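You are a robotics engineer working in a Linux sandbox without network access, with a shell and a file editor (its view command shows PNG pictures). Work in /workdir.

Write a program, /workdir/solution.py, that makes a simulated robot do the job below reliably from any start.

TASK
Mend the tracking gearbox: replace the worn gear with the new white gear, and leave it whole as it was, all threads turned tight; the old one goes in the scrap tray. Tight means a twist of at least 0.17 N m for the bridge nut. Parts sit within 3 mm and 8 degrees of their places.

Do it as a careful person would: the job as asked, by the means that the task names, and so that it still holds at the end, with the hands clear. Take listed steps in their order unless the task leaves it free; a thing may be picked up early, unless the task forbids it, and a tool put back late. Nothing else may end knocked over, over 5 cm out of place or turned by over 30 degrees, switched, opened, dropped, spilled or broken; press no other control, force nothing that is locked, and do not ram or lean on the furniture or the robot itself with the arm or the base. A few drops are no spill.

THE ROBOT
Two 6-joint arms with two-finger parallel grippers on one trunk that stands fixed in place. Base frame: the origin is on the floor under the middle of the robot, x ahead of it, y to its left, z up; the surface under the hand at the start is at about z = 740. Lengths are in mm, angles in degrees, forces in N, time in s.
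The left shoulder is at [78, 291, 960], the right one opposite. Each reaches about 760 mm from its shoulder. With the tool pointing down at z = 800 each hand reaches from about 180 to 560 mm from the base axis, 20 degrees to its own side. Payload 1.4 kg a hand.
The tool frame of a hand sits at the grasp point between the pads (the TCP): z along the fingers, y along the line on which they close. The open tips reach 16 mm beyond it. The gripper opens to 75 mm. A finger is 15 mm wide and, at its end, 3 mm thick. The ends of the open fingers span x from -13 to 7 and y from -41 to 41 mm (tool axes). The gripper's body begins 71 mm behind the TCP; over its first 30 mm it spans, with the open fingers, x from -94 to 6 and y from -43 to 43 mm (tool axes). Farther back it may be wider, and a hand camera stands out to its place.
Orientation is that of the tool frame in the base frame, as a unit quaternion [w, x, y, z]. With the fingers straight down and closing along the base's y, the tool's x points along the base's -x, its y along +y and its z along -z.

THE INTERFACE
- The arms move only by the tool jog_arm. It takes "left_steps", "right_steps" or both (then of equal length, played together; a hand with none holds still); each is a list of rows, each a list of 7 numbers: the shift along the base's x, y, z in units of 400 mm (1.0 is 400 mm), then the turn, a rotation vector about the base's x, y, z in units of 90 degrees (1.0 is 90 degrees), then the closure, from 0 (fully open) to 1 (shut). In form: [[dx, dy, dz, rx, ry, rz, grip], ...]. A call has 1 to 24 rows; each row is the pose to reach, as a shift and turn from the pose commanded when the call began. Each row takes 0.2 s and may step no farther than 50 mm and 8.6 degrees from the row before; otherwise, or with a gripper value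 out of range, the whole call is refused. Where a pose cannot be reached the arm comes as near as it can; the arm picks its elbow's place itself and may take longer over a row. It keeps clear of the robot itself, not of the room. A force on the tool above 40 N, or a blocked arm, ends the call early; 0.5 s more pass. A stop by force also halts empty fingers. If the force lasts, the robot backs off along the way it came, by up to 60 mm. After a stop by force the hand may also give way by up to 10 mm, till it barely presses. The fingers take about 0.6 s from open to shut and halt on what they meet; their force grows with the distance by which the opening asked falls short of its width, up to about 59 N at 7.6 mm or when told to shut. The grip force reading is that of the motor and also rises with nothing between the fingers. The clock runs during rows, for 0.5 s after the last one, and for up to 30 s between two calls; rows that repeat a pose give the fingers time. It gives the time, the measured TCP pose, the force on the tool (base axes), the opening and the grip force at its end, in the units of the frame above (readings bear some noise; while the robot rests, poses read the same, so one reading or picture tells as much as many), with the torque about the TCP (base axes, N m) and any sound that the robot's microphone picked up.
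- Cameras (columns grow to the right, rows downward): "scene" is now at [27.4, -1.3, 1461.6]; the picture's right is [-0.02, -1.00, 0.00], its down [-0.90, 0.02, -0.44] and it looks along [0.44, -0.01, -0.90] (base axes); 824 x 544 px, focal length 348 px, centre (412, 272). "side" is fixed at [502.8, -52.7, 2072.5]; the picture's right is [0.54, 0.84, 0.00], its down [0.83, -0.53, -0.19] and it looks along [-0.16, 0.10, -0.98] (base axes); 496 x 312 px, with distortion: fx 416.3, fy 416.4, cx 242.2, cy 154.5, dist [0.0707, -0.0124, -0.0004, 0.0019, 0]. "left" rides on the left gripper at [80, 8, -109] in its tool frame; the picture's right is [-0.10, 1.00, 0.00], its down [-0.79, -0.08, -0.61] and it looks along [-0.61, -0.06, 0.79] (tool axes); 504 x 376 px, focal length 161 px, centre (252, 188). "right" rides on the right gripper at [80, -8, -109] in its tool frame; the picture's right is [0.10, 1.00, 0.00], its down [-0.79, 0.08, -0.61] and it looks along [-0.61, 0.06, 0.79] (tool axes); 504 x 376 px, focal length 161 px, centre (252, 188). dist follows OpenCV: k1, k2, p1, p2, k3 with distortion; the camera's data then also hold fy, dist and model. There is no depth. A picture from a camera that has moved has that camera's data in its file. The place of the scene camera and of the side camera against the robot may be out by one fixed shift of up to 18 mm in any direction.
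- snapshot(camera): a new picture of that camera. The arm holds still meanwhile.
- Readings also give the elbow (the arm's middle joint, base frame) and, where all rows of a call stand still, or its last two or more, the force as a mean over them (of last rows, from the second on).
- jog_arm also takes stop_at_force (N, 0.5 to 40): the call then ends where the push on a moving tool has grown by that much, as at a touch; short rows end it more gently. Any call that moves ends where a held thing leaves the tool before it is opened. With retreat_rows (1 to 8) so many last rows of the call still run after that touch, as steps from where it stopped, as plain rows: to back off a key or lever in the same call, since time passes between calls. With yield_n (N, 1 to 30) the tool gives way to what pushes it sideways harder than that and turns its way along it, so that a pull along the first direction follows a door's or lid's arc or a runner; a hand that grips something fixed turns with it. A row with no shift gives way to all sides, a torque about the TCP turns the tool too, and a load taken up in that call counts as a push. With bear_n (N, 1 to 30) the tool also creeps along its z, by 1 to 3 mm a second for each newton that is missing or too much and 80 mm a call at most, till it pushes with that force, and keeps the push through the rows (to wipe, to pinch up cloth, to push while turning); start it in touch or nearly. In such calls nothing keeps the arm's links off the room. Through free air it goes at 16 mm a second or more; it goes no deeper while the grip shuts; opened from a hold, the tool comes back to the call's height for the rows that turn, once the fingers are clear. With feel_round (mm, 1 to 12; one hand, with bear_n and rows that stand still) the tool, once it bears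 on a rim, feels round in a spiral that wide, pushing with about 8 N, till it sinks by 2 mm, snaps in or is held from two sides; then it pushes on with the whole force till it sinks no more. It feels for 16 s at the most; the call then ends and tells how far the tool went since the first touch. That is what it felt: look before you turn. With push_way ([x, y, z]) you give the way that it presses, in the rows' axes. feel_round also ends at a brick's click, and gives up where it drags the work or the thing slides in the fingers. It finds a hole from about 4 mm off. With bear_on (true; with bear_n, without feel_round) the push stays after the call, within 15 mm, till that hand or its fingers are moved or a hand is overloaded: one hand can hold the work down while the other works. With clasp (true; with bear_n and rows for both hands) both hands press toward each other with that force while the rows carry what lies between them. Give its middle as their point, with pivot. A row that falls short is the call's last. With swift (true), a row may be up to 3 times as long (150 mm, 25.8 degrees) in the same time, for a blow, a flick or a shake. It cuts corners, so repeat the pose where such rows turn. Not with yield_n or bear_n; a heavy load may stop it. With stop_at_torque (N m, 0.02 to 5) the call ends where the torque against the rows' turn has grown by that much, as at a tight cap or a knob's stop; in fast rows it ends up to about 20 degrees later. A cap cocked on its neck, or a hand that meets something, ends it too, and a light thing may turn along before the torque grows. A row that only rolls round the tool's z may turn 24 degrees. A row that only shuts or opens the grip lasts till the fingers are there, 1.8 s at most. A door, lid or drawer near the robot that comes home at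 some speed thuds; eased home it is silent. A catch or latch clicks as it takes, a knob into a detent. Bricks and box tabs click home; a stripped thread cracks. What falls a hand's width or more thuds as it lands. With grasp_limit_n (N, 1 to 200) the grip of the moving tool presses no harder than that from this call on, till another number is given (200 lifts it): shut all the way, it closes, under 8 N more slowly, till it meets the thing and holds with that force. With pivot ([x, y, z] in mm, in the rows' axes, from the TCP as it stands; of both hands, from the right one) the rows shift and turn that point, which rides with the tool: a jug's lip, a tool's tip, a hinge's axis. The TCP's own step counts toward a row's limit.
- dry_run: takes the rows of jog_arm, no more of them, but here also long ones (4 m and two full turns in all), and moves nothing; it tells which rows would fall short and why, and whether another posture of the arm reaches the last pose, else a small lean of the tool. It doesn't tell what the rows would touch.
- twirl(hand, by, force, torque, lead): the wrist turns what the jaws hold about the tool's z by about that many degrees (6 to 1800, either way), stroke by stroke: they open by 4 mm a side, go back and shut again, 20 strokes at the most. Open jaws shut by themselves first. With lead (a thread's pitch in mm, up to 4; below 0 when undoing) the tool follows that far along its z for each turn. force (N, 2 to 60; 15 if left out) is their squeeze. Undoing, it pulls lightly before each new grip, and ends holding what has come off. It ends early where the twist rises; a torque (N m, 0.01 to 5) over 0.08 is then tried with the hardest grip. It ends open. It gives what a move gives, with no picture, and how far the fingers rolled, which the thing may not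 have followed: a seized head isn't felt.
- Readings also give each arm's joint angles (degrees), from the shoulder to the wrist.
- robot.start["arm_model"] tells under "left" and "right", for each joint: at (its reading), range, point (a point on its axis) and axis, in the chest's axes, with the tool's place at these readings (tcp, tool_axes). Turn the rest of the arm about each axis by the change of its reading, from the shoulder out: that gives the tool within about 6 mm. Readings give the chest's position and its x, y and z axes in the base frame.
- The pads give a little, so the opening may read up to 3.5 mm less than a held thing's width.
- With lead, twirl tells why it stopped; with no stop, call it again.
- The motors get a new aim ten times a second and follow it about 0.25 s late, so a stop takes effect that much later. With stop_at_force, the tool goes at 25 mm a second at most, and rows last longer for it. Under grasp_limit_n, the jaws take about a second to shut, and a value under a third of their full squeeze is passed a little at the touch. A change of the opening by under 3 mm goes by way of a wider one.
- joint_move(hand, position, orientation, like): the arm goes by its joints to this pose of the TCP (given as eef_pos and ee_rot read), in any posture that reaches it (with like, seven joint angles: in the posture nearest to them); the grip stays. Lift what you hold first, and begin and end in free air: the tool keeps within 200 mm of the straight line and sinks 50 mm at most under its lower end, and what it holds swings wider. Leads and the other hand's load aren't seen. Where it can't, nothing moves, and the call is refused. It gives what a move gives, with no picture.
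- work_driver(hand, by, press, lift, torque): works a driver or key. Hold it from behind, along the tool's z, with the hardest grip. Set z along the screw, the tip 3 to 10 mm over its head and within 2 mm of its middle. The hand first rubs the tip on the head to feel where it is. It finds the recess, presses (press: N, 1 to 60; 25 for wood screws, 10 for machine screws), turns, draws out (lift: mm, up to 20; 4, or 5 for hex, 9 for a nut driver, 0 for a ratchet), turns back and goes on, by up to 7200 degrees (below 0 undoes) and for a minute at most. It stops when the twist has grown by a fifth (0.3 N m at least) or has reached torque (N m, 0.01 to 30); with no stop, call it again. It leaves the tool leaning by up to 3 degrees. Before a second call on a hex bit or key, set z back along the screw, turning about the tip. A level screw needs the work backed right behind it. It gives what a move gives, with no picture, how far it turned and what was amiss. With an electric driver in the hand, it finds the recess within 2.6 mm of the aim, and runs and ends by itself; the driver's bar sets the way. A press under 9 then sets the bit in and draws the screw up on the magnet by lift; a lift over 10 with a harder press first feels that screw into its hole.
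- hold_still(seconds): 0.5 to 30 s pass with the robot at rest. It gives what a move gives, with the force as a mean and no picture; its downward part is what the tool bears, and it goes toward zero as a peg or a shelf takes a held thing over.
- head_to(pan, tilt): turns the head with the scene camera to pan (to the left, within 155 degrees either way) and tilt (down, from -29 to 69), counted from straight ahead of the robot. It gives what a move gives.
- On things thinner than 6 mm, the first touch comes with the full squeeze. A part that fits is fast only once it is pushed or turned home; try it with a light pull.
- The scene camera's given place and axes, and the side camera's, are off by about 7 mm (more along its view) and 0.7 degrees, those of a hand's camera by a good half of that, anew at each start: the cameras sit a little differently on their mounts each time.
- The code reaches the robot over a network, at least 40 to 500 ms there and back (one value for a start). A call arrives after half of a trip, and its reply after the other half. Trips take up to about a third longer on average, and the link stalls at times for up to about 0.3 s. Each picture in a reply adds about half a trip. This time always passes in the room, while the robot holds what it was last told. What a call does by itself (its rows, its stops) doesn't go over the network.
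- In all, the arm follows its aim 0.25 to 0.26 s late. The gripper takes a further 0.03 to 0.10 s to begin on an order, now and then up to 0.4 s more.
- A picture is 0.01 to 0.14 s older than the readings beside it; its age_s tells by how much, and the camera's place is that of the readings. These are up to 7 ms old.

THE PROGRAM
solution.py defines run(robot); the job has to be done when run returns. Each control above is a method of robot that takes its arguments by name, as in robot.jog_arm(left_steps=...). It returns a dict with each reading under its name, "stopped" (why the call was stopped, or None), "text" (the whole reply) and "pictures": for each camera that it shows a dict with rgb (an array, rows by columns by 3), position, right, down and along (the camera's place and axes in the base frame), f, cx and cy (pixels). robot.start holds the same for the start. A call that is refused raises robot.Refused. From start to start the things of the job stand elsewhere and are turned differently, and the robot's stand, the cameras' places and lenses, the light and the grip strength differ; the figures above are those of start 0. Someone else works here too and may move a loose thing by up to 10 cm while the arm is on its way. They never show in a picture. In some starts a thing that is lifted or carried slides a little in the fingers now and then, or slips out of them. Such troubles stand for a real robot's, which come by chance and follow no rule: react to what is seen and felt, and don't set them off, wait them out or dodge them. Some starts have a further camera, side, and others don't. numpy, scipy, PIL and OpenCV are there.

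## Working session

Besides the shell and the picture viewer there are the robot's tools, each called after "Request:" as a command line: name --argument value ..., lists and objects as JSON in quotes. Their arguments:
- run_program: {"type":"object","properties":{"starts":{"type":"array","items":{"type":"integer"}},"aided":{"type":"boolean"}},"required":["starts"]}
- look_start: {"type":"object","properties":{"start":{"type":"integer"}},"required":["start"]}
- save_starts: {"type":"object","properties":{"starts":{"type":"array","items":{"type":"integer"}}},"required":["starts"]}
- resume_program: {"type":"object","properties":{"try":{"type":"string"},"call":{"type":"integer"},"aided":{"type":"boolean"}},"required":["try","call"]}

Start 0 reads:
time: 0.0
left_eef_pos: [292.5, 161.1, 986.0]
left_ee_rot: [0.002, 0.001, 1.0, 0.002]
left_force: [0.3, -0.1, 0.7]
left_moment: [-0.02, 0.0, -0.02]
left_finger_gap: 75.0
left_gripper_force: 0.0
left_joint angles: [26.8, 8.1, 0.0, 94.5, 77.4, 90.3, 26.7]
left_elbow: [111.2, 274.0, 1221.1]
right_eef_pos: [265.6, -64.8, 986.8]
right_ee_rot: [0.003, -0.001, 1.0, 0.0]
right_force: [-0.1, 0.0, -0.1]
right_moment: [0.0, 0.04, 0.01]
right_finger_gap: 75.0
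right_gripper_force: 0.1
right_joint angles: [43.4, 15.4, 0.0, 85.5, 78.9, 90.2, 43.3]
right_elbow: [125.8, -238.0, 1214.0]
chest position: [0.0, -0.0, 960.1]
chest axes: [[1.0, 0.0, 0.0], [0.0, 1.0, 0.0], [0.0, 0.0, 1.0]]
head pan, tilt: [-1.0, 64.0]
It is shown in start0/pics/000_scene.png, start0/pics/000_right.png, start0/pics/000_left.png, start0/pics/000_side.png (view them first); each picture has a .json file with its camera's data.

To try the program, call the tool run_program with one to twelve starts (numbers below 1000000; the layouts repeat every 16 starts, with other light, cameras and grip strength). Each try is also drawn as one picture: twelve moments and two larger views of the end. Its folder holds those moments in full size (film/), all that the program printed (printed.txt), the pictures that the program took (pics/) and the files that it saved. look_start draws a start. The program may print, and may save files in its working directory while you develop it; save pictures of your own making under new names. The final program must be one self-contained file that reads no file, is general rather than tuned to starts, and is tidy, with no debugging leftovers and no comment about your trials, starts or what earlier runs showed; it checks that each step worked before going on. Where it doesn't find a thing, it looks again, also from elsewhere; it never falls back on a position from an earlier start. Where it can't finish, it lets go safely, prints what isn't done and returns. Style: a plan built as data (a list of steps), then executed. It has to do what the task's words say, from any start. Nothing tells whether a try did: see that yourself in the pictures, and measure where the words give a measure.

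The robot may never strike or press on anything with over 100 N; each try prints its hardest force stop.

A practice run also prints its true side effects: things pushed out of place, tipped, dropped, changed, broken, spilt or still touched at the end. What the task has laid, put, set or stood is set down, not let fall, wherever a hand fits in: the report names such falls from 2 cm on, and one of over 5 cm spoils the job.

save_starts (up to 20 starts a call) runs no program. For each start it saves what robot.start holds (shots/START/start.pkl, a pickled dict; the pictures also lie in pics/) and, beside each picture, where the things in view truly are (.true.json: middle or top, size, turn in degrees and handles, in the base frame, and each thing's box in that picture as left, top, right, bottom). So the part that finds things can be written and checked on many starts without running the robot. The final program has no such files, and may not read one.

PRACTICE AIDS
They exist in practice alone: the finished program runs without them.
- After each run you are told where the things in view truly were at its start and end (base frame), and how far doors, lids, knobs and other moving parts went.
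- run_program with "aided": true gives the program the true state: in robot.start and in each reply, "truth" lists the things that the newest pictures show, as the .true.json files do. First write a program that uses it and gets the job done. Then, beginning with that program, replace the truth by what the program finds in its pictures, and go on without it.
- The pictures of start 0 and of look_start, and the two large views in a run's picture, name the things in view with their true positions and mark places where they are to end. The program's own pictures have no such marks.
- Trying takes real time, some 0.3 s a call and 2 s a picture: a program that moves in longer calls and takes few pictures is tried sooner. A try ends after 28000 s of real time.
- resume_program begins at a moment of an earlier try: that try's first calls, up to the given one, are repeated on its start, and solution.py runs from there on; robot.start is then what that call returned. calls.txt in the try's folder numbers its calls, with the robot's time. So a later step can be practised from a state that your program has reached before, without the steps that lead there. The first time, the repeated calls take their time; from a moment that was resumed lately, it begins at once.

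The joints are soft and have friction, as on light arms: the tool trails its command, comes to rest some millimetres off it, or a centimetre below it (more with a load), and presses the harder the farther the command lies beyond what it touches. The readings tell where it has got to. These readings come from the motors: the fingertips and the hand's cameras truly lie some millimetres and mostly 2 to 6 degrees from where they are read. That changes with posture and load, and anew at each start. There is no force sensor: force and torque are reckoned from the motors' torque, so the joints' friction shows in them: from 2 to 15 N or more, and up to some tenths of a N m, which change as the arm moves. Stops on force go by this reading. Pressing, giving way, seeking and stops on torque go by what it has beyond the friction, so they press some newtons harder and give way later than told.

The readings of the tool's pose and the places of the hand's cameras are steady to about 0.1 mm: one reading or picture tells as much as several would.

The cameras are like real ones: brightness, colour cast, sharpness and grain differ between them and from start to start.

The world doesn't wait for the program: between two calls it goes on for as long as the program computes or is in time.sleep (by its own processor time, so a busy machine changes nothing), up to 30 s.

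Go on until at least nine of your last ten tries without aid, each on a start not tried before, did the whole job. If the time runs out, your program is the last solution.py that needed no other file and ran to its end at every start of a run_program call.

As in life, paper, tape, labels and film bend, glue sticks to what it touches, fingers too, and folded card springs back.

```bash
cd /workdir; ls -laR . | head -60; cat start0/pics/*.json; nproc; free -g; python3 -c "import numpy, scipy, cv2, PIL; print(numpy.__version__, scipy.__version__, cv2.__version__, PIL.__version__)"
```

```text
.:
total 16
drwxr-xr-x  4 agent agent 4096 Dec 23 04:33 .
drwxr-xr-x 22 root  root  4096 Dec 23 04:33 ..
drwxr-xr-x  2 agent agent 4096 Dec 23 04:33 pics
drwxr-xr-x  3 agent agent 4096 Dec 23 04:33 start0

./pics:
total 8
drwxr-xr-x 2 agent agent 4096 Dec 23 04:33 .
drwxr-xr-x 4 agent agent 4096 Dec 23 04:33 ..

./start0:
total 12
drwxr-xr-x 3 agent agent 4096 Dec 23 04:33 .
drwxr-xr-x 4 agent agent 4096 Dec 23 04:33 ..
drwxr-xr-x 2 agent agent 4096 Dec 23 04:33 pics

./start0/pics:
total 1376
drwxr-xr-x 2 agent agent   4096 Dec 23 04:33 .
drwxr-xr-x 3 agent agent   4096 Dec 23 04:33 ..
-rw-r--r-- 1 agent agent    195 Jan  1  1970 000_left.json
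-rw-r--r-- 1 agent agent 259983 Jan  1  1970 000_left.png
-rw-r--r-- 1 agent agent    194 Jan  1  1970 000_right.json
-rw-r--r-- 1 agent agent 237650 Jan  1  1970 000_right.png
-rw-r--r-- 1 agent agent    195 Jan  1  1970 000_scene.json
-rw-r--r-- 1 agent agent 622765 Jan  1  1970 000_scene.png
-rw-r--r-- 1 agent agent    270 Jan  1  1970 000_side.json
-rw-r--r-- 1 agent agent 252244 Jan  1  1970 000_side.png
{"position": [211.6, 168.5, 1095.8], "right": [0.1003, 0.995, 0.0048], "down": [0.7854, -0.082, 0.6136], "along": [0.6109, -0.0577, -0.7896], "f": 161.2, "cx": 252.0, "cy": 188.0, "age_s": 0.032}{"position": [185.4, -73.0, 1095.7], "right": [-0.099, 0.9951, 0.001], "down": [0.7844, 0.0775, 0.6154], "along": [0.6123, 0.0617, -0.7882], "f": 161.2, "cx": 252.0, "cy": 188.0, "age_s": 0.038}{"position": [27.4, -1.3, 1461.6], "right": [-0.0174, -0.9998, 0.0], "down": [-0.8988, 0.0156, -0.4381], "along": [0.4381, -0.0076, -0.8989], "f": 347.9, "cx": 412.0, "cy": 272.0, "age_s": 0.044}{"position": [502.8, -52.7, 2072.5], "right": [0.5399, 0.8418, 0.0], "down": [0.8272, -0.5305, -0.1853], "along": [-0.156, 0.1, -0.9827], "f": 416.3, "cx": 242.2, "cy": 154.5, "fy": 416.4, "dist": [0.0707, -0.0124, -0.0004, 0.0019, 0], "model": "radial", "age_s": 0.031}2
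               total        used        free      shared  buff/cache   available
Mem:               3           0           3           0           0           3
Swap:              0           0           0
2.3.5 1.16.1 4.12.0 12.3.0
```

View /workdir/start0/pics/000_scene.png

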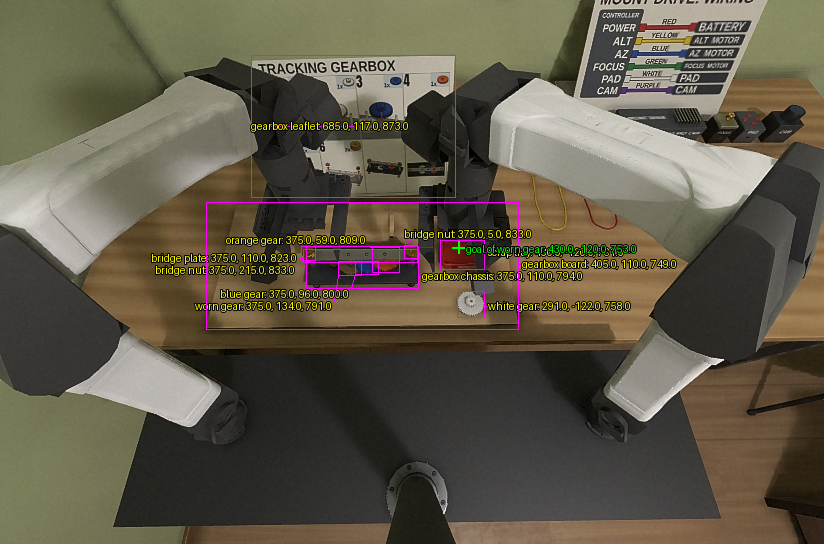

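View /workdir/start0/pics/000_right.png

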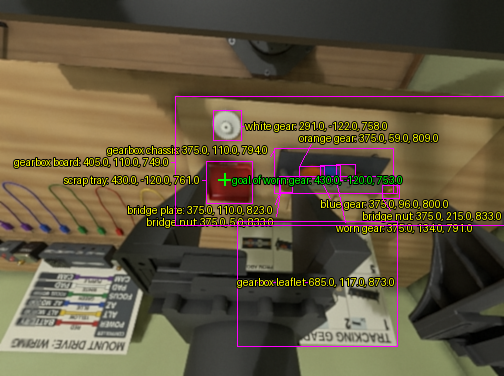

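View /workdir/start0/pics/000_left.png

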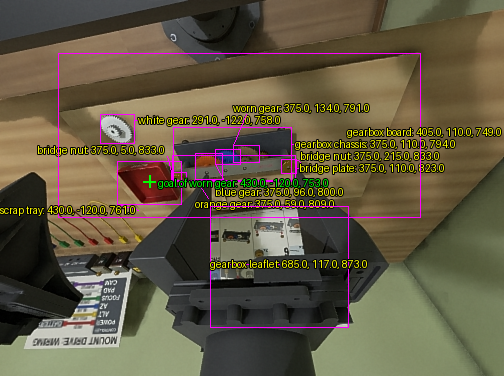

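View /workdir/start0/pics/000_side.png

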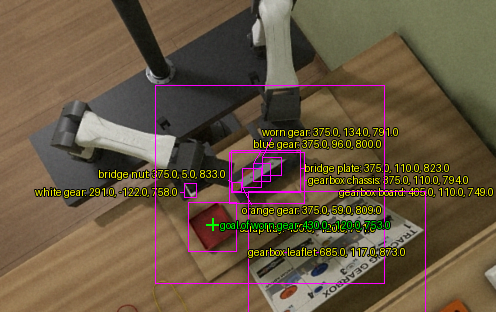

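Request:
save_starts --starts '[0,1,2,3,4,5,6,7,8,9,10,11,12,13,14,15]'

```text
shots/0: start.pkl, pics/000_scene.true.json, pics/000_right.true.json, pics/000_left.true.json, pics/000_side.true.json
shots/1: start.pkl, pics/000_scene.true.json, pics/000_right.true.json, pics/000_left.true.json, pics/000_side.true.json
shots/2: start.pkl, pics/000_scene.true.json, pics/000_right.true.json, pics/000_left.true.json, pics/000_side.true.json
shots/3: start.pkl, pics/000_scene.true.json, pics/000_right.true.json, pics/000_left.true.json, pics/000_side.true.json
shots/4: start.pkl, pics/000_scene.true.json, pics/000_right.true.json, pics/000_left.true.json, pics/000_side.true.json
shots/5: start.pkl, pics/000_scene.true.json, pics/000_right.true.json, pics/000_left.true.json, pics/000_side.true.json
shots/6: start.pkl, pics/000_scene.true.json, pics/000_right.true.json, pics/000_left.true.json, pics/000_side.true.json
shots/7: start.pkl, pics/000_scene.true.json, pics/000_right.true.json, pics/000_left.true.json, pics/000_side.true.json
shots/8: start.pkl, pics/000_scene.true.json, pics/000_right.true.json, pics/000_left.true.json, pics/000_side.true.json
shots/9: start.pkl, pics/000_scene.true.json, pics/000_right.true.json, pics/000_left.true.json, pics/000_side.true.json
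shots/10: start.pkl, pics/000_scene.true.json, pics/000_right.true.json, pics/000_left.true.json, pics/000_side.true.json
shots/11: start.pkl, pics/000_scene.true.json, pics/000_right.true.json, pics/000_left.true.json, pics/000_side.true.json
shots/12: start.pkl, pics/000_scene.true.json, pics/000_right.true.json, pics/000_left.true.json, pics/000_side.true.json
shots/13: start.pkl, pics/000_scene.true.json, pics/000_right.true.json, pics/000_left.true.json, pics/000_side.true.json
shots/14: start.pkl, pics/000_scene.true.json, pics/000_right.true.json, pics/000_left.true.json, pics/000_side.true.json
shots/15: start.pkl, pics/000_scene.true.json, pics/000_right.true.json, pics/000_left.true.json, pics/000_side.true.json
```

```bash
cd /workdir; ls shots/0 shots/0/pics; python3 -c "
import pickle, json
d=pickle.load(open('shots/0/start.pkl','rb'))
for k,v in d.items():
    if k=='pictures':
        for c,p in v.items(): print(c, {kk:(vv.shape if kk=='rgb' else vv) for kk,vv in p.items()})
    else: print(k, v)
print(open('shots/0/pics/000_scene.true.json').read())
"
```

```text
shots/0:
pics
start.pkl

shots/0/pics:
000_left.json
000_left.png
000_left.true.json
000_right.json
000_right.png
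000_right.true.json
000_scene.json
000_scene.png
000_scene.true.json
000_side.json
000_side.png
000_side.true.json
stopped None
text time: 0.0
left_eef_pos: [292.5, 161.1, 986.0]
left_ee_rot: [0.002, 0.001, 1.0, 0.002]
left_force: [0.3, -0.1, 0.7]
left_moment: [-0.02, 0.0, -0.02]
left_finger_gap: 75.0
left_gripper_force: 0.0
left_joint angles: [26.8, 8.1, 0.0, 94.5, 77.4, 90.3, 26.7]
left_elbow: [111.2, 274.0, 1221.1]
right_eef_pos: [265.6, -64.8, 986.8]
right_ee_rot: [0.003, -0.001, 1.0, 0.0]
right_force: [-0.1, 0.0, -0.1]
right_moment: [0.0, 0.04, 0.01]
right_finger_gap: 75.0
right_gripper_force: 0.1
right_joint angles: [43.4, 15.4, 0.0, 85.5, 78.9, 90.2, 43.3]
right_elbow: [125.8, -238.0, 1214.0]
chest position: [0.0, -0.0, 960.1]
chest axes: [[1.0, 0.0, 0.0], [0.0, 1.0, 0.0], [0.0, 0.0, 1.0]]
head pan, tilt: [-1.0, 64.0]
time 0.0
left_eef_pos [292.5, 161.1, 986.0]
left_ee_rot [0.002, 0.001, 1.0, 0.002]
left_force [0.3, -0.1, 0.7]
left_moment [-0.02, 0.0, -0.02]
left_finger_gap 75.0
left_gripper_force 0.0
left_joint angles [26.8, 8.1, 0.0, 94.5, 77.4, 90.3, 26.7]
left_elbow [111.2, 274.0, 1221.1]
right_eef_pos [265.6, -64.8, 986.8]
right_ee_rot [0.003, -0.001, 1.0, 0.0]
right_force [-0.1, 0.0, -0.1]
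right_moment [0.0, 0.04, 0.01]
right_finger_gap 75.0
right_gripper_force 0.1
right_joint angles [43.4, 15.4, 0.0, 85.5, 78.9, 90.2, 43.3]
right_elbow [125.8, -238.0, 1214.0]
chest position [0.0, -0.0, 960.1]
chest axes [[1.0, 0.0, 0.0], [0.0, 1.0, 0.0], [0.0, 0.0, 1.0]]
head pan, tilt [-1.0, 64.0]
scene {'position': array([ 2.7400e+01, -1.3000e+00,  1.4616e+03]), 'right': array([-0.0174, -0.9998,  0.    ]), 'down': array([-0.8988,  0.0156, -0.4381]), 'along': array([ 0.4381, -0.0076, -0.8989]), 'f': 347.9, 'cx': 412.0, 'cy': 272.0, 'age_s': 0.044, 'rgb': (544, 824, 3)}
right {'position': array([ 185.4,  -73. , 1095.7]), 'right': array([-0.099 ,  0.9951,  0.001 ]), 'down': array([0.7844, 0.0775, 0.6154]), 'along': array([ 0.6123,  0.0617, -0.7882]), 'f': 161.2, 'cx': 252.0, 'cy': 188.0, 'age_s': 0.038, 'rgb': (376, 504, 3)}
left {'position': array([ 211.6,  168.5, 1095.8]), 'right': array([0.1003, 0.995 , 0.0048]), 'down': array([ 0.7854, -0.082 ,  0.6136]), 'along': array([ 0.6109, -0.0577, -0.7896]), 'f': 161.2, 'cx': 252.0, 'cy': 188.0, 'age_s': 0.032, 'rgb': (376, 504, 3)}
side {'position': array([ 502.8,  -52.7, 2072.5]), 'right': array([0.5399, 0.8418, 0.    ]), 'down': array([ 0.8272, -0.5305, -0.1853]), 'along': array([-0.156 ,  0.1   , -0.9827]), 'f': 416.3, 'cx': 242.2, 'cy': 154.5, 'fy': 416.4, 'dist': array([ 0.0707, -0.0124, -0.0004,  0.0019,  0.    ]), 'model': 'radial', 'age_s': 0.031, 'rgb': (312, 496, 3)}
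arm_model {'left': {'at': [26.81, 8.07, 0.0, 94.49, 77.37, 90.28, 26.67], 'range': [[-148.0, 173.0], [-88.0, 118.0], [0.0, 0.0], [2.0, 175.0], [-88.0, 88.0], [2.0, 178.0], [-118.0, 118.0]], 'point': [[60.0, 300.0, -40.9], [77.8, 291.0, 0.0], [77.8, 291.0, 0.0], [110.9, 274.2, 261.4], [336.0, 160.5, 266.7], [371.4, 142.7, 192.7], [336.2, 160.6, 157.4]], 'axis': [[0.0, 0.0, -1.0], [0.451, 0.8925, 0.0], [0.0, 0.0, 0.0], [0.451, 0.8925, 0.0], [0.451, 0.8925, 0.0], [0.8925, -0.451, 0.0011], [-0.0032, -0.0038, 1.0]], 'slides': [False, False, False, False, False, False, False], 'tcp': [292.6, 161.2, 26.2], 'tool_axes': [[-1.0, 0.0024, -0.0032], [0.0024, 1.0, 0.0038], [0.0032, 0.0038, -1.0]]}, 'right': {'at': [43.37, 15.42, 0.0, 85.46, 78.9, 90.16, 43.28], 'range': [[-148.0, 173.0], [-88.0, 118.0], [0.0, 0.0], [2.0, 175.0], [-88.0, 88.0], [2.0, 178.0], [-118.0, 118.0]], 'point': [[60.0, -300.0, -40.9], [74.5, -286.2, 0.0], [74.5, -286.2, 0.0], [125.6, -238.0, 254.5], [308.7, -65.1, 267.2], [337.6, -37.8, 193.3], [309.1, -64.9, 157.9]], 'axis': [[0.0, 0.0, 1.0], [-0.6867, 0.727, 0.0], [0.0, 0.0, 0.0], [-0.6867, 0.727, 0.0], [-0.6867, 0.727, 0.0], [-0.727, -0.6867, -0.0038], [0.0047, 0.0006, -1.0]], 'slides': [False, False, False, False, False, False, False], 'tcp': [265.7, -64.8, 26.7], 'tool_axes': [[-1.0, -0.0015, -0.0047], [-0.0015, 1.0, 0.0006], [0.0047, 0.0006, -1.0]]}}
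{"time_s": 0.0, "things": [{"name": "white gear", "centre": [291.0, -122.0, 758.0], "size": [54.0, 54.0, 18.0], "yaw": 78.0, "tilt": 0, "foot_top_z": [749.0, 767.0], "box": [457, 291, 484, 317]}, {"name": "blue gear", "centre": [375.0, 96.0, 800.0], "size": [54.0, 54.0, 18.0], "yaw": -86.0, "tilt": 0, "foot_top_z": [791.0, 809.0], "box": [355, 261, 378, 274]}, {"name": "orange gear", "centre": [375.0, 59.0, 809.0], "size": [54.0, 54.0, 18.0], "yaw": -86.0, "tilt": 0, "foot_top_z": [800.0, 818.0], "box": [372, 247, 399, 272]}, {"name": "bridge plate", "centre": [375.0, 110.0, 823.0], "size": [236.0, 24.0, 6.0], "yaw": -90.0, "tilt": 0, "foot_top_z": [820.0, 826.0], "box": [303, 249, 417, 262]}, {"name": "bridge nut", "centre": [375.0, 215.0, 833.0], "size": [25.0, 25.0, 15.0], "yaw": -90.0, "tilt": 0, "foot_top_z": [826.0, 841.0], "box": [301, 246, 315, 260]}, {"name": "bridge nut", "centre": [375.0, 5.0, 833.0], "size": [25.0, 25.0, 15.0], "yaw": -90.0, "tilt": 0, "foot_top_z": [826.0, 841.0], "box": [404, 245, 417, 258]}, {"name": "worn gear", "centre": [375.0, 134.0, 791.0], "size": [54.0, 54.0, 18.0], "yaw": -86.0, "tilt": 0, "foot_top_z": [782.0, 800.0], "box": [338, 261, 361, 275]}, {"name": "scrap tray", "top": [430.0, -120.0, 753.0], "size": [104.0, 104.0], "yaw": -90.0}, {"name": "gearbox chassis", "centre": [375.0, 110.0, 794.0], "size": [240.0, 90.0, 90.0], "yaw": -90.0, "tilt": 0, "foot_top_z": [749.0, 839.0], "box": [306, 246, 418, 288]}, {"name": "gearbox board", "centre": [405.0, 110.0, 749.0], "size": [660.0, 320.0, 19.0], "yaw": -90.0, "tilt": 0, "foot_top_z": [740.0, 759.0], "box": [206, 202, 518, 329]}, {"name": "scrap tray", "centre": [430.0, -120.0, 761.0], "size": [110.0, 110.0, 25.0], "yaw": -90.0, "tilt": 0, "foot_top_z": [749.0, 774.0], "box": [440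, 240, 484, 269]}, {"name": "gearbox leaflet", "centre": [685.0, 117.0, 873.0], "size": [420.0, 193.0, 265.0], "yaw": -89.0, "tilt": 0, "foot_top_z": [740.0, 1005.0], "box": [251, 55, 455, 197]}]}
```

```bash
cd /workdir; python3 -c "
import pickle, json
for s in range(16):
    d=pickle.load(open(f'shots/{s}/start.pkl','rb'))
    print('==',s, list(d['pictures']), d['left_eef_pos'], d['right_eef_pos'], d['head pan, tilt'], d['chest position'], d['pictures']['scene']['f'], d['pictures']['left']['f'], d['pictures']['right']['f'])
    T={}
    for c in d['pictures']:
        for t in json.load(open(f'shots/{s}/pics/000_{c}.true.json'))['things']:
            if 'centre' in t: T[(t['name'],tuple(t['centre']))]=t
    for k in sorted(T): print('   ',k, T[k]['size'], T[k]['yaw'], T[k]['foot_top_z'])
"
python3 -c "
import pickle
from PIL import Image
ims=[Image.fromarray(pickle.load(open(f'/workdir/shots/{s}/start.pkl','rb'))['pictures']['scene']['rgb']) for s in range(16)]
for k in range(2):
    W=Image.new('RGB',(520*4,340*2))
    for i in range(8):
        W.paste(ims[k*8+i].crop((150,20,670,360)),(520*(i%4),340*(i//4)))
    W.save(f'/workdir/pics/m{k}.png')
"
```

```text
== 0 ['scene', 'right', 'left', 'side'] [292.5, 161.1, 986.0] [265.6, -64.8, 986.8] [-1.0, 64.0] [0.0, -0.0, 960.1] 347.9 161.2 161.2
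    ('blue gear', (375.0, 96.0, 800.0)) [54.0, 54.0, 18.0] -86.0 [791.0, 809.0]
    ('bridge nut', (375.0, 5.0, 833.0)) [25.0, 25.0, 15.0] -90.0 [826.0, 841.0]
    ('bridge nut', (375.0, 215.0, 833.0)) [25.0, 25.0, 15.0] -90.0 [826.0, 841.0]
    ('bridge plate', (375.0, 110.0, 823.0)) [236.0, 24.0, 6.0] -90.0 [820.0, 826.0]
    ('gearbox board', (405.0, 110.0, 749.0)) [660.0, 320.0, 19.0] -90.0 [740.0, 759.0]
    ('gearbox chassis', (375.0, 110.0, 794.0)) [240.0, 90.0, 90.0] -90.0 [749.0, 839.0]
    ('gearbox leaflet', (685.0, 117.0, 873.0)) [420.0, 193.0, 265.0] -89.0 [740.0, 1005.0]
    ('orange gear', (375.0, 59.0, 809.0)) [54.0, 54.0, 18.0] -86.0 [800.0, 818.0]
    ('scrap tray', (430.0, -120.0, 761.0)) [110.0, 110.0, 25.0] -90.0 [749.0, 774.0]
    ('white gear', (291.0, -122.0, 758.0)) [54.0, 54.0, 18.0] 78.0 [749.0, 767.0]
    ('worn gear', (375.0, 134.0, 791.0)) [54.0, 54.0, 18.0] -86.0 [782.0, 800.0]
== 1 ['scene', 'right', 'left', 'side'] [267.4, 59.8, 986.9] [339.6, -289.7, 986.2] [-10.0, 60.5] [0.1, 0.1, 959.8] 427.6 161.2 161.2
    ('blue gear', (425.0, -54.0, 800.0)) [54.0, 54.0, 18.0] -86.0 [791.0, 809.0]
    ('bridge nut', (425.0, -145.0, 833.0)) [25.0, 25.0, 15.0] -90.0 [826.0, 841.0]
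    ('bridge nut', (425.0, 65.0, 833.0)) [25.0, 25.0, 15.0] -90.0 [826.0, 841.0]
    ('bridge plate', (425.0, -40.0, 823.0)) [236.0, 24.0, 6.0] -90.0 [820.0, 826.0]
    ('gearbox board', (455.0, -40.0, 749.0)) [660.0, 320.0, 19.0] -90.0 [740.0, 759.0]
    ('gearbox chassis', (425.0, -40.0, 794.0)) [240.0, 90.0, 90.0] -90.0 [749.0, 839.0]
    ('orange gear', (425.0, -91.0, 809.0)) [54.0, 54.0, 18.0] -86.0 [800.0, 818.0]
    ('scrap tray', (480.0, -270.0, 761.0)) [110.0, 110.0, 25.0] -90.0 [749.0, 774.0]
    ('white gear', (324.0, -226.0, 758.0)) [54.0, 54.0, 18.0] 58.0 [749.0, 767.0]
    ('worn gear', (425.0, -16.0, 791.0)) [54.0, 54.0, 18.0] -86.0 [782.0, 800.0]Traceback (most recent call last):
  File "<string>", line 10, in <module>
    for k in sorted(T): print('   ',k, T[k]['size'], T[k]['yaw'], T[k]['foot_top_z'])
                                       ~~~~^^^^^^^^
KeyError: 'size'
```

View /workdir/pics/m0.png

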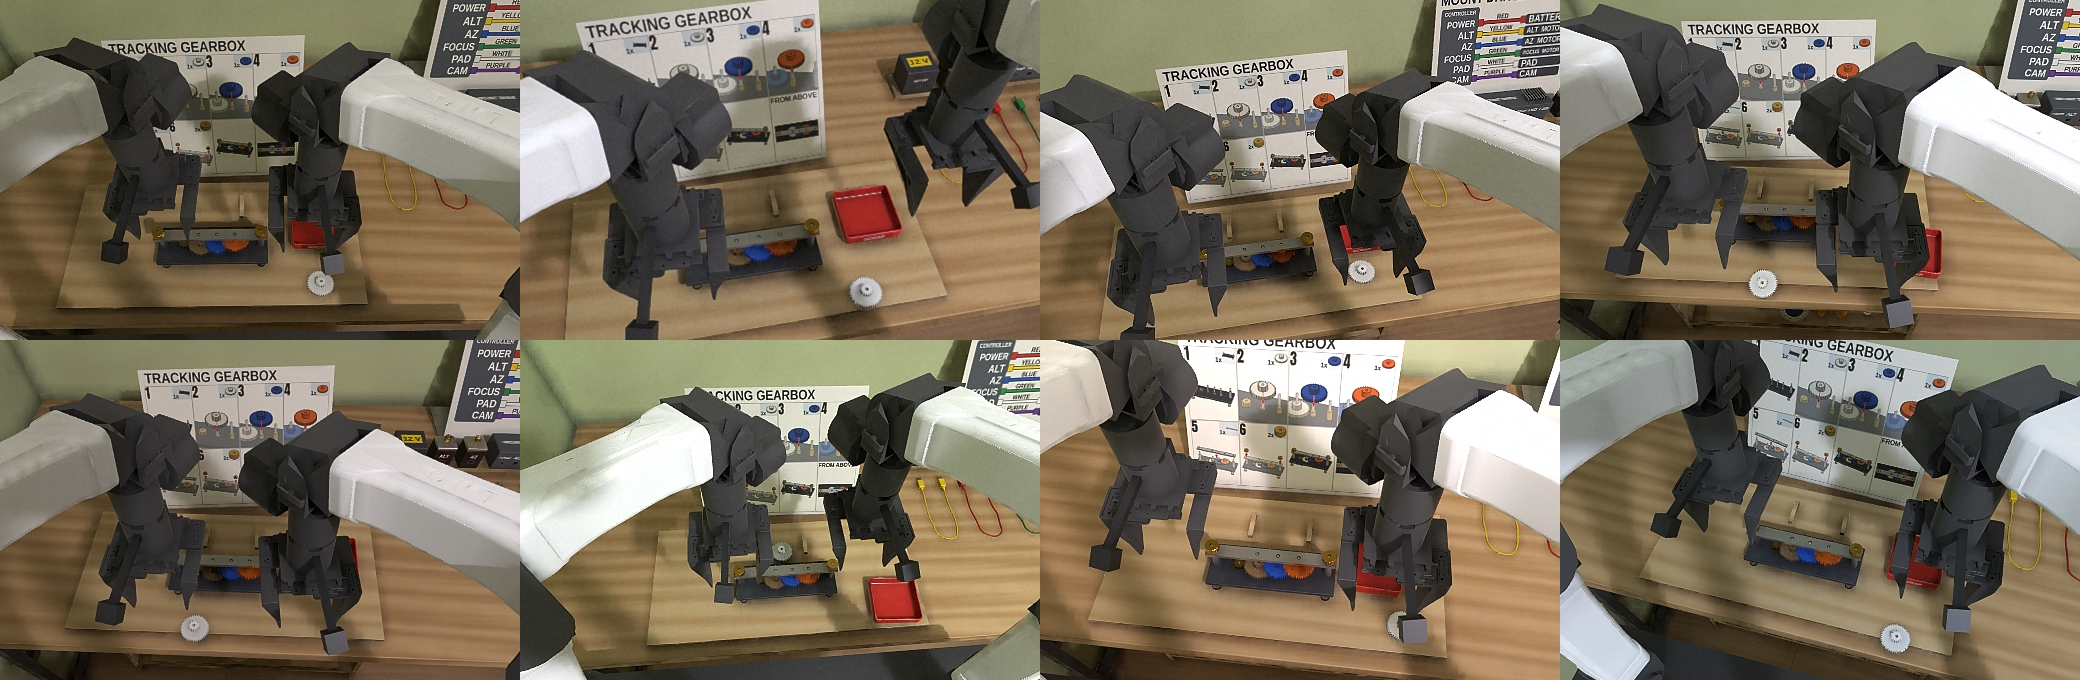

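View /workdir/pics/m1.png

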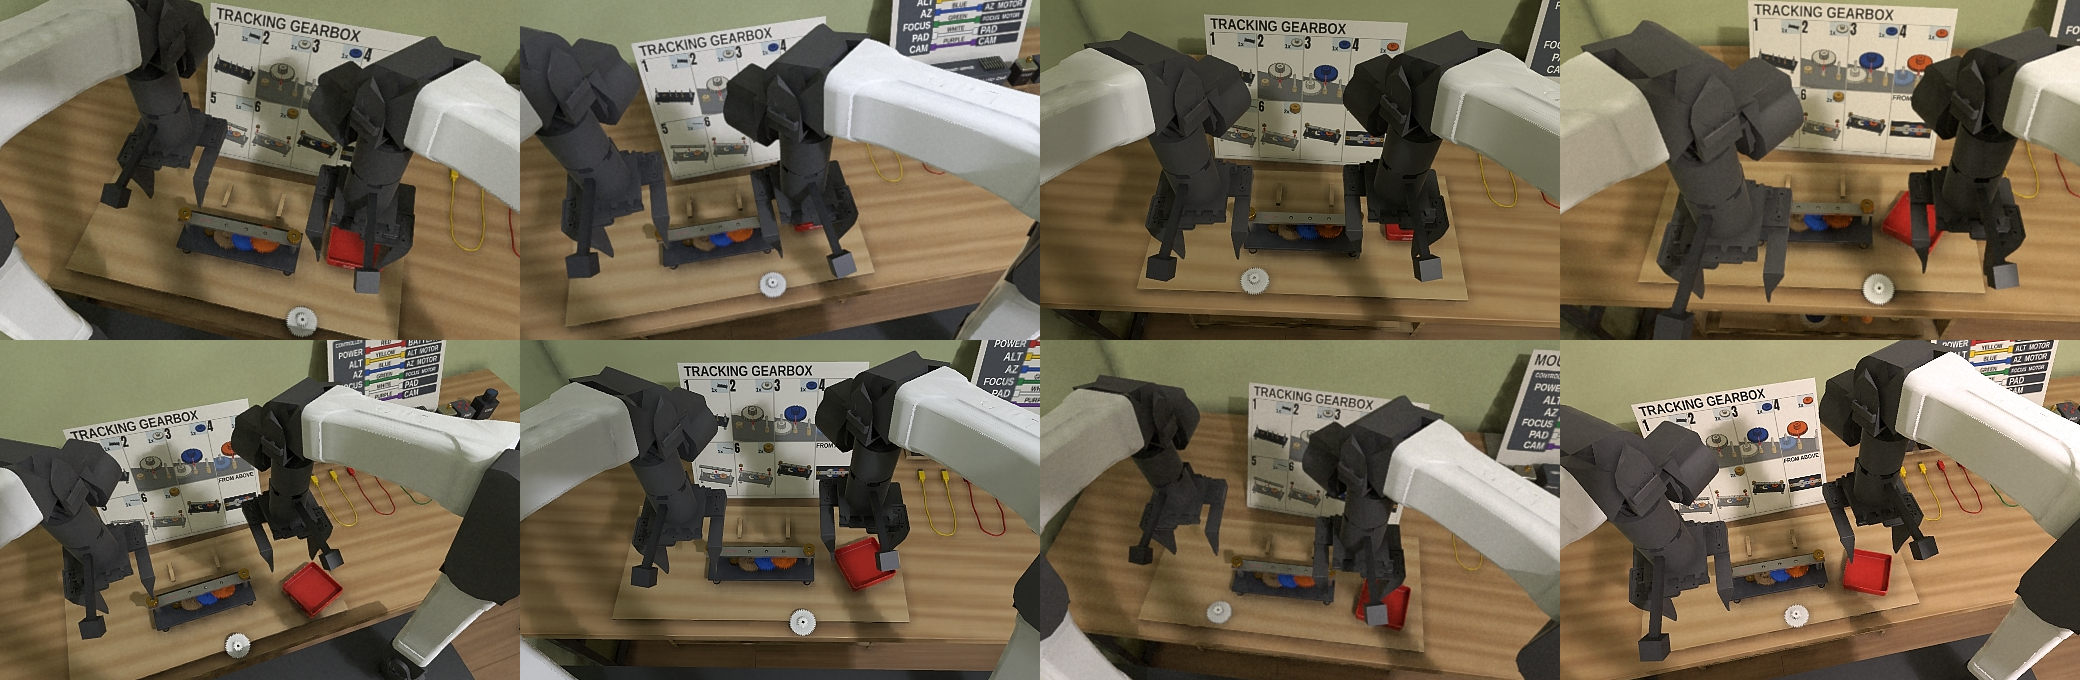

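```bash
cd /workdir; python3 -c "
import pickle, json
for s in range(16):
    d=pickle.load(open(f'shots/{s}/start.pkl','rb'))
    print('==',s, list(d['pictures']), d['left_eef_pos'], d['right_eef_pos'], d['head pan, tilt'], d['pictures']['scene']['f'], d['pictures']['scene']['rgb'].shape, d['pictures']['left']['f'], d['pictures']['right']['f'],d['pictures']['right']['rgb'].shape)
    T={}
    for c in d['pictures']:
        for t in json.load(open(f'shots/{s}/pics/000_{c}.true.json'))['things']:
            if 'centre' in t and 'size' in t: T[(t['name'],tuple(t['centre']))]=t
    print('   '+'; '.join('%s %s y%s'%(k[0],[int(x) for x in k[1]],T[k]['yaw']) for k in sorted(T) if k[0] in ('gearbox chassis','white gear','scrap tray','worn gear','orange gear','gearbox board')))
    print('    others', set(k[0] for k in T)-{'gearbox chassis','white gear','scrap tray','worn gear','orange gear','gearbox board','blue gear','bridge nut','bridge plate'})
"
python3 -c "
import pickle
from PIL import Image
d=pickle.load(open(f'/workdir/shots/6/start.pkl','rb'))
Image.fromarray(d['pictures']['scene']['rgb']).crop((280,0,560,330)).resize((1120,1320),Image.LANCZOS).save('/workdir/pics/z.png')
"
```

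```text
== 0 ['scene', 'right', 'left', 'side'] [292.5, 161.1, 986.0] [265.6, -64.8, 986.8] [-1.0, 64.0] 347.9 (544, 824, 3) 161.2 161.2 (376, 504, 3)
   gearbox board [405, 110, 749] y-90.0; gearbox chassis [375, 110, 794] y-90.0; orange gear [375, 59, 809] y-86.0; scrap tray [430, -120, 761] y-90.0; white gear [291, -122, 758] y78.0; worn gear [375, 134, 791] y-86.0
    others {'gearbox leaflet'}
== 1 ['scene', 'right', 'left', 'side'] [267.4, 59.8, 986.9] [339.6, -289.7, 986.2] [-10.0, 60.5] 427.6 (544, 824, 3) 161.2 161.2 (376, 504, 3)
   gearbox board [455, -40, 749] y-90.0; gearbox chassis [425, -40, 794] y-90.0; orange gear [425, -91, 809] y-86.0; scrap tray [480, -270, 761] y-90.0; white gear [324, -226, 758] y58.0; worn gear [425, -16, 791] y-86.0
    others set()
== 2 ['scene', 'right', 'left', 'side'] [254.4, 95.6, 1028.1] [294.8, -154.6, 986.6] [-9.4, 56.7] 370.4 (544, 824, 3) 161.2 161.2 (376, 504, 3)
   gearbox board [505, 10, 749] y-90.0; gearbox chassis [475, 10, 794] y-90.0; orange gear [475, -41, 809] y-86.0; scrap tray [530, -220, 761] y-90.0; white gear [425, -208, 758] y-56.0; worn gear [475, 34, 791] y-86.0
    others set()
== 3 ['scene', 'right', 'left', 'side'] [289.6, 168.5, 1023.1] [268.0, -49.7, 1014.2] [2.1, 57.9] 383.4 (544, 824, 3) 161.2 161.2 (376, 504, 3)
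   gearbox board [555, 110, 749] y-90.0; gearbox chassis [525, 110, 794] y-90.0; orange gear [525, 59, 809] y-86.0; scrap tray [478, -175, 761] y-97.0; white gear [390, 133, 757] y74.0; worn gear [525, 134, 791] y-86.0
    others set()
== 4 ['scene', 'right', 'left', 'side'] [289.2, 168.9, 986.3] [270.3, -34.6, 986.8] [2.8, 60.0] 380.1 (544, 824, 3) 161.2 161.2 (376, 504, 3)
   gearbox board [505, 110, 749] y-90.0; gearbox chassis [475, 110, 794] y-90.0; orange gear [475, 59, 809] y-86.0; scrap tray [530, -120, 761] y-90.0; white gear [354, 167, 758] y148.0; worn gear [475, 134, 791] y-86.0
    others set()
== 5 ['scene', 'right', 'left', 'side'] [270.4, 47.4, 987.0] [291.4, -162.4, 986.2] [-4.8, 64.5] 312.8 (544, 824, 3) 161.2 161.2 (376, 504, 3)
   gearbox board [405, -40, 749] y-90.0; gearbox chassis [375, -40, 794] y-90.0; orange gear [375, -91, 809] y-86.0; scrap tray [308, -295, 761] y87.0; white gear [470, -38, 758] y-60.0; worn gear [375, -16, 791] y-86.0
    others {'gearbox leaflet'}
== 6 ['scene', 'right', 'left', 'side'] [320.1, 226.6, 985.3] [265.9, -65.1, 986.7] [6.8, 62.1] 417.9 (544, 824, 3) 161.2 161.2 (376, 504, 3)
   gearbox board [455, 110, 749] y-90.0; gearbox chassis [425, 110, 794] y-90.0; orange gear [425, 59, 809] y-86.0; scrap tray [461, -84, 761] y176.0; white gear [346, -140, 758] y-106.0; worn gear [425, 134, 791] y-86.0
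    others set()
== 7 ['scene', 'right', 'left', 'side'] [313.8, 241.0, 986.2] [266.9, -61.8, 1008.0] [14.6, 63.9] 384.1 (544, 824, 3) 161.2 161.2 (376, 504, 3)
   gearbox board [455, 160, 749] y-90.0; gearbox chassis [425, 160, 794] y-90.0; orange gear [425, 109, 809] y-86.0; scrap tray [480, -70, 761] y-90.0; white gear [300, -59, 758] y24.0; worn gear [425, 184, 791] y-86.0
    others set()
== 8 ['scene', 'right', 'left', 'side'] [317.1, 235.8, 986.2] [270.9, -23.0, 986.8] [13.8, 61.9] 384.2 (544, 824, 3) 161.2 161.2 (376, 504, 3)
   gearbox board [405, 160, 749] y-90.0; gearbox chassis [375, 160, 794] y-90.0; orange gear [375, 109, 809] y-86.0; scrap tray [430, -70, 761] y-90.0; white gear [247, 8, 758] y121.0; worn gear [375, 184, 791] y-86.0
    others {'gearbox leaflet'}
== 9 ['scene', 'right', 'left', 'side'] [296.4, 149.2, 1022.3] [256.4, -89.8, 1008.9] [-10.5, 62.5] 346.1 (544, 824, 3) 161.2 161.2 (376, 504, 3)
   gearbox board [455, 60, 749] y-90.0; gearbox chassis [425, 60, 794] y-90.0; orange gear [425, 9, 809] y-86.0; scrap tray [480, -170, 761] y-90.0; white gear [306, -43, 758] y109.0; worn gear [425, 84, 791] y-86.0
    others set()
== 10 ['scene', 'right', 'left', 'side'] [303.3, 136.9, 986.6] [312.6, -113.8, 986.6] [2.5, 60.1] 379.4 (544, 824, 3) 161.2 161.2 (376, 504, 3)
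   gearbox board [505, 10, 749] y-90.0; gearbox chassis [475, 10, 794] y-90.0; orange gear [475, -41, 809] y-86.0; scrap tray [530, -220, 761] y-90.0; white gear [369, 103, 758] y28.0; worn gear [475, 34, 791] y-86.0
    others set()
== 11 ['scene', 'right', 'left', 'side'] [242.6, 123.8, 1033.7] [309.4, -134.7, 989.9] [2.5, 58.7] 417.3 (544, 824, 3) 161.2 161.2 (376, 504, 3)
   gearbox board [555, 60, 749] y-90.0; gearbox chassis [525, 60, 794] y-90.0; orange gear [525, 9, 809] y-86.0; scrap tray [545, -153, 761] y148.0; white gear [392, -71, 757] y-90.0; worn gear [525, 84, 791] y-86.0
    others set()
== 12 ['scene', 'right', 'left', 'side'] [304.3, 130.4, 986.4] [289.6, -165.6, 986.0] [-19.7, 62.7] 313.2 (544, 824, 3) 161.2 161.2 (376, 504, 3)
   gearbox board [405, 10, 749] y-90.0; gearbox chassis [375, 10, 794] y-90.0; orange gear [375, -41, 809] y-86.0; scrap tray [320, -253, 761] y-158.0; white gear [242, -35, 757] y159.0; worn gear [375, 34, 791] y-86.0
    others {'gearbox leaflet'}
== 13 ['scene', 'right', 'left', 'side'] [294.1, 157.5, 986.1] [315.5, -106.7, 986.7] [1.2, 63.9] 341.9 (544, 824, 3) 161.2 161.2 (376, 504, 3)
   gearbox board [455, 60, 749] y-90.0; gearbox chassis [425, 60, 794] y-90.0; orange gear [425, 9, 809] y-86.0; scrap tray [434, -178, 761] y23.0; white gear [289, -34, 756] y-99.0; worn gear [425, 84, 791] y-86.0
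    others set()
== 14 ['scene', 'right', 'left', 'side'] [348.1, 253.7, 986.8] [271.0, -26.0, 1012.9] [7.1, 61.8] 339.8 (544, 824, 3) 161.2 161.2 (376, 504, 3)
   gearbox board [455, 110, 749] y-90.0; gearbox chassis [425, 110, 794] y-90.0; orange gear [425, 59, 809] y-86.0; scrap tray [399, -126, 761] y79.0; white gear [333, 252, 758] y174.0; worn gear [425, 134, 791] y-86.0
    others set()
== 15 ['scene', 'right', 'left', 'side'] [246.0, 123.0, 1032.8] [293.3, -159.1, 1028.5] [-11.9, 63.4] 321.0 (544, 824, 3) 161.2 161.2 (376, 504, 3)
   gearbox board [455, 10, 749] y-90.0; gearbox chassis [425, 10, 794] y-90.0; orange gear [425, -41, 809] y-86.0; scrap tray [398, -214, 761] y157.0; white gear [320, -20, 758] y135.0; worn gear [425, 34, 791] y-86.0
    others set()
```

View /workdir/pics/z.png

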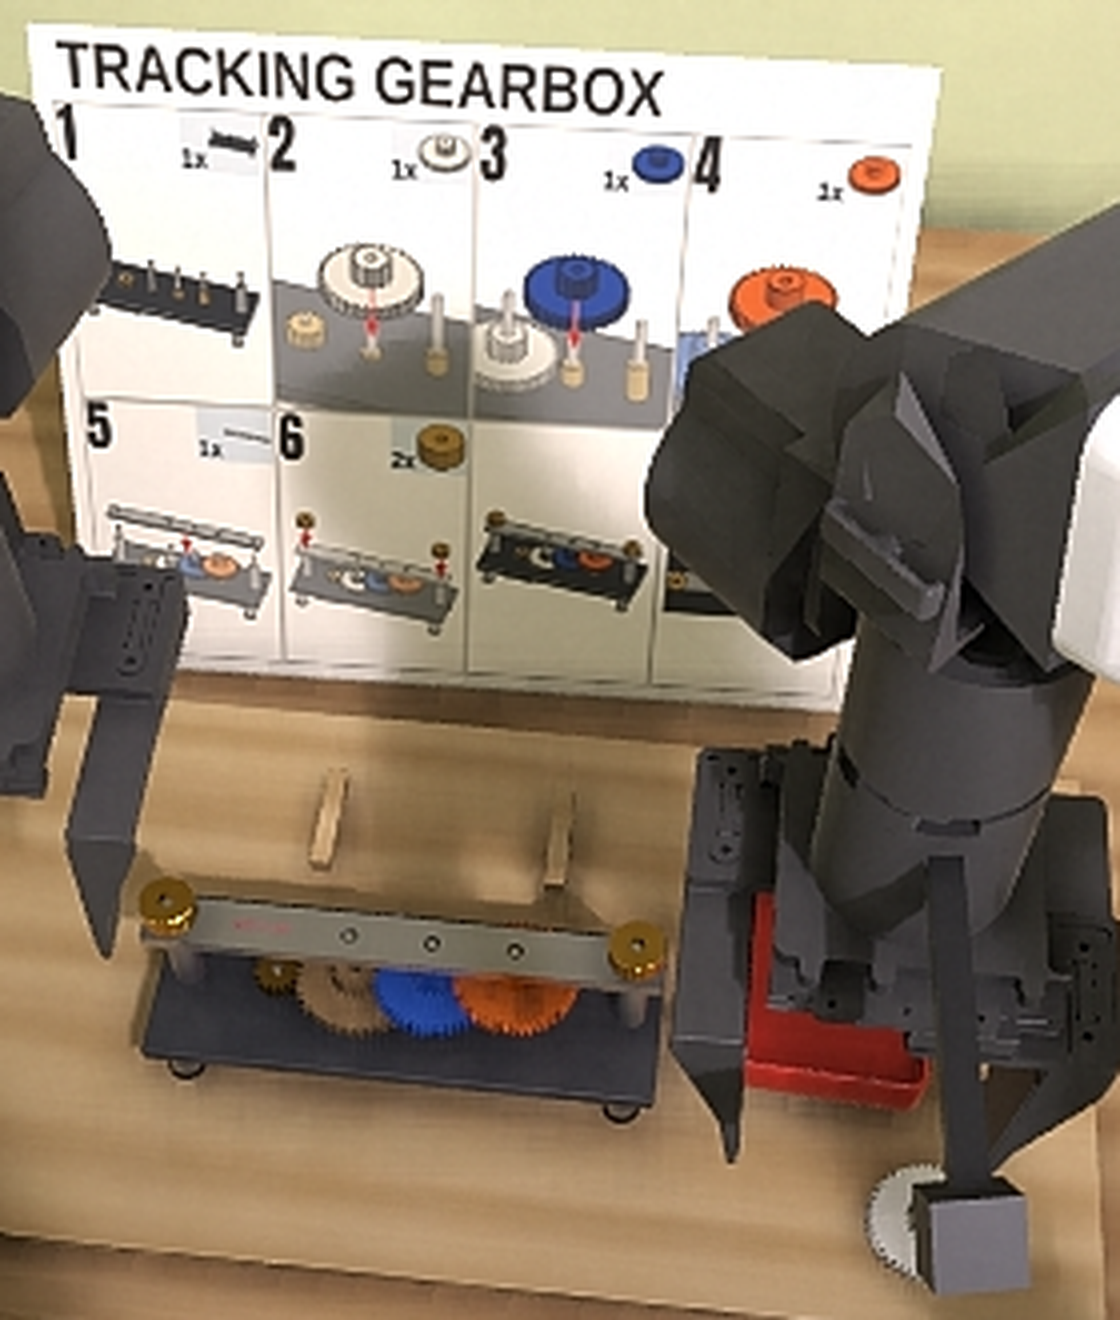

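```bash
cd /workdir; mkdir -p dev; cat > solution.py <<'EOF'
import numpy as np, pickle, time
from scipy.spatial.transform import Rotation as Rot
def run(robot):
    log=[]
    st=robot.start
    print([k for k in st])
    print(st.get('truth'))
    def go(hand,d,rv=(0,0,0),grip=0,n=None,**kw):
        d=np.array(d,float); rv=np.array(rv,float)
        n=n or int(max(2,np.ceil(np.linalg.norm(d)/30),np.ceil(np.linalg.norm(rv)/8)))
        rows=[list(d*(i+1)/n/400)+list(rv*(i+1)/n/90)+[grip] for i in range(n)]
        t=time.time()
        r=robot.jog_arm(**{hand+'_steps':rows},**kw)
        print('---',hand,d,rv,grip,'pics',list(r.get('pictures',{})),time.time()-t); print(r['text'])
        log.append(r)
        return r
    def snap(c):
        t=time.time()
        r=robot.snapshot(camera=c); print('snap',c,list(r),time.time()-t); print(r['text']); log.append(r)
    go('right',(0,-200,0))
    snap('scene')
    p=np.array(st['left_eef_pos'])
    go('left',np.array([375,110,900])-p)
    snap('left')
    go('left',(40,0,-20))
    snap('left')
    go('left',(0,0,0),grip=1)
    snap('left')
    go('left',(0,0,0),grip=0)
    go('left',(20,0,-60))
    snap('left')
    go('left',(0,0,60))
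    go('left',(-60,0,0),rv=(0,0,-90))
    snap('left')
    snap('scene')
    pickle.dump(log,open('log.pkl','wb'))
EOF
```

```text
(no output)
```

Request:
run_program --starts '[0]' --aided true

```text
start 0: the program ran to its end; ended at 14 s after 15 calls; force stops 0; side effects: none; picture: runs/002_start0/film.png
truly, at the start (base frame, mm): white gear middle [291.0, -122.0, 758.0], turned 78.0 degrees; blue gear middle [375.0, 96.0, 800.0], turned -86.0 degrees; orange gear middle [375.0, 59.0, 809.0], turned -86.0 degrees; bridge plate middle [375.0, 110.0, 823.0], turned -90.0 degrees; bridge nut middle [375.0, 215.0, 833.0], turned -90.0 degrees; bridge nut middle [375.0, 5.0, 833.0], turned -90.0 degrees; worn gear middle [375.0, 134.0, 791.0], turned -86.0 degrees; scrap tray top [430.0, -120.0, 753.0], turned -90.0 degrees; gearbox chassis middle [375.0, 110.0, 794.0], turned -90.0 degrees; gearbox board middle [405.0, 110.0, 749.0], turned -90.0 degrees; scrap tray middle [430.0, -120.0, 761.0], turned -90.0 degrees; gearbox leaflet middle [685.0, 117.0, 873.0], turned -89.0 degrees
truly, at the end (base frame, mm): white gear middle [291.0, -122.0, 758.0], turned 78.0 degrees; blue gear middle [375.0, 96.0, 800.0], turned -86.0 degrees; orange gear middle [375.0, 59.0, 809.0], turned -86.0 degrees; bridge plate middle [375.0, 110.0, 823.0], turned -90.0 degrees; bridge nut middle [375.0, 215.0, 833.0], turned -90.0 degrees; bridge nut middle [375.0, 5.0, 833.0], turned -90.0 degrees; worn gear middle [375.0, 134.0, 791.0], turned -86.0 degrees; scrap tray top [430.0, -120.0, 753.0], turned -90.0 degrees; gearbox chassis middle [375.0, 110.0, 794.0], turned -90.0 degrees; gearbox board middle [405.0, 110.0, 749.0], turned -90.0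 degrees; scrap tray middle [430.0, -120.0, 761.0], turned -90.0 degrees; gearbox leaflet middle [685.0, 117.0, 873.0], turned -89.0 degrees; yellow lead middle [563.0, -348.0, 743.0]; red lead middle [563.0, -473.0, 743.0]
ngles: [24.7, 48.1, 0.0, 72.3, 59.5, 90.3, 24.7]
left_elbow: [257.1, 210.0, 1136.1]
right_eef_pos: [266.0, -264.7, 986.4]
right_ee_rot: [0.001, -0.001, 1.0, -0.005]
right_force: [1.9, 0.7, 1.2]
right_moment: [-0.03, 0.01, -0.06]
right_finger_gap: 75.0
right_gripper_force: 0.1
right_joint angles: [8.4, -4.3, 0.0, 107.2, 77.1, 90.6, 8.4]
right_elbow: [60.2, -299.9, 1223.2]
left joints allow a turn about the tool's z of: [150.0, -90.0]
chest position: [0.0, -0.0, 960.1]
chest axes: [[1.0, 0.0, 0.0], [0.0, 1.0, 0.0], [0.0, 0.0, 1.0]]
head pan, tilt: [-1.0, 64.0]
snap left ['stopped', 'text', 'taken', 'truth', 'pictures'] 1.6868805885314941
taken
--- left [ 0.  0. 60.] [0. 0. 0.] 0 pics [] 0.9599342346191406
time: 10.4
left_eef_pos: [432.8, 110.6, 872.6]
left_ee_rot: [-0.007, -0.001, 1.0, 0.006]
left_force: [-1.0, 0.0, -0.9]
left_moment: [-0.03, -0.06, 0.01]
left_finger_gap: 75.0
left_gripper_force: 0.1
left_joint angles: [24.5, 46.5, 0.0, 64.0, 70.5, 90.3, 24.6]
left_elbow: [251.9, 211.8, 1141.9]
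right_eef_pos: [266.0, -264.7, 986.4]
right_ee_rot: [0.001, -0.001, 1.0, -0.005]
right_force: [1.4, 0.8, 0.4]
right_moment: [-0.11, 0.0, 0.0]
right_finger_gap: 75.0
right_gripper_force: 0.0
right_joint angles: [8.4, -4.3, 0.0, 107.2, 77.0, 90.6, 8.4]
right_elbow: [60.2, -299.9, 1223.2]
left joints allow a turn about the tool's z of: [150.0, -90.0]
chest position: [0.0, -0.0, 960.1]
chest axes: [[1.0, 0.0, 0.0], [0.0, 1.0, 0.0], [0.0, 0.0, 1.0]]
head pan, tilt: [-1.0, 64.0]
--- left [-60.   0.   0.] [  0.   0. -90.] 0 pics [] 2.1430230140686035
time: 13.4
left_eef_pos: [376.6, 110.9, 877.3]
left_ee_rot: [-0.001, 0.706, 0.708, 0.0]
left_force: [6.2, -3.1, 0.5]
left_moment: [0.06, 0.01, 0.06]
left_finger_gap: 75.0
left_gripper_force: 0.1
left_joint angles: [36.4, 29.9, 0.0, 90.2, 59.9, 90.0, -53.4]
left_elbow: [182.0, 210.0, 1189.0]
right_eef_pos: [265.9, -264.7, 986.3]
right_ee_rot: [0.001, -0.001, 1.0, -0.005]
right_force: [0.4, 1.1, 2.1]
right_moment: [-0.05, 0.01, 0.02]
right_finger_gap: 75.0
right_gripper_force: 0.0
right_joint angles: [8.4, -4.3, 0.0, 107.3, 77.0, 90.6, 8.4]
right_elbow: [60.2, -299.9, 1223.2]
left joints allow a turn about the tool's z of: [60.0, -180.0]
chest position: [0.0, -0.0, 960.1]
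chest axes: [[1.0, 0.0, 0.0], [0.0, 1.0, 0.0], [0.0, 0.0, 1.0]]
head pan, tilt: [-1.0, 64.0]
snap left ['stopped', 'text', 'taken', 'truth', 'pictures'] 5.037533521652222
taken
snap scene ['stopped', 'text', 'taken', 'truth', 'pictures'] 2.8681576251983643
taken
```

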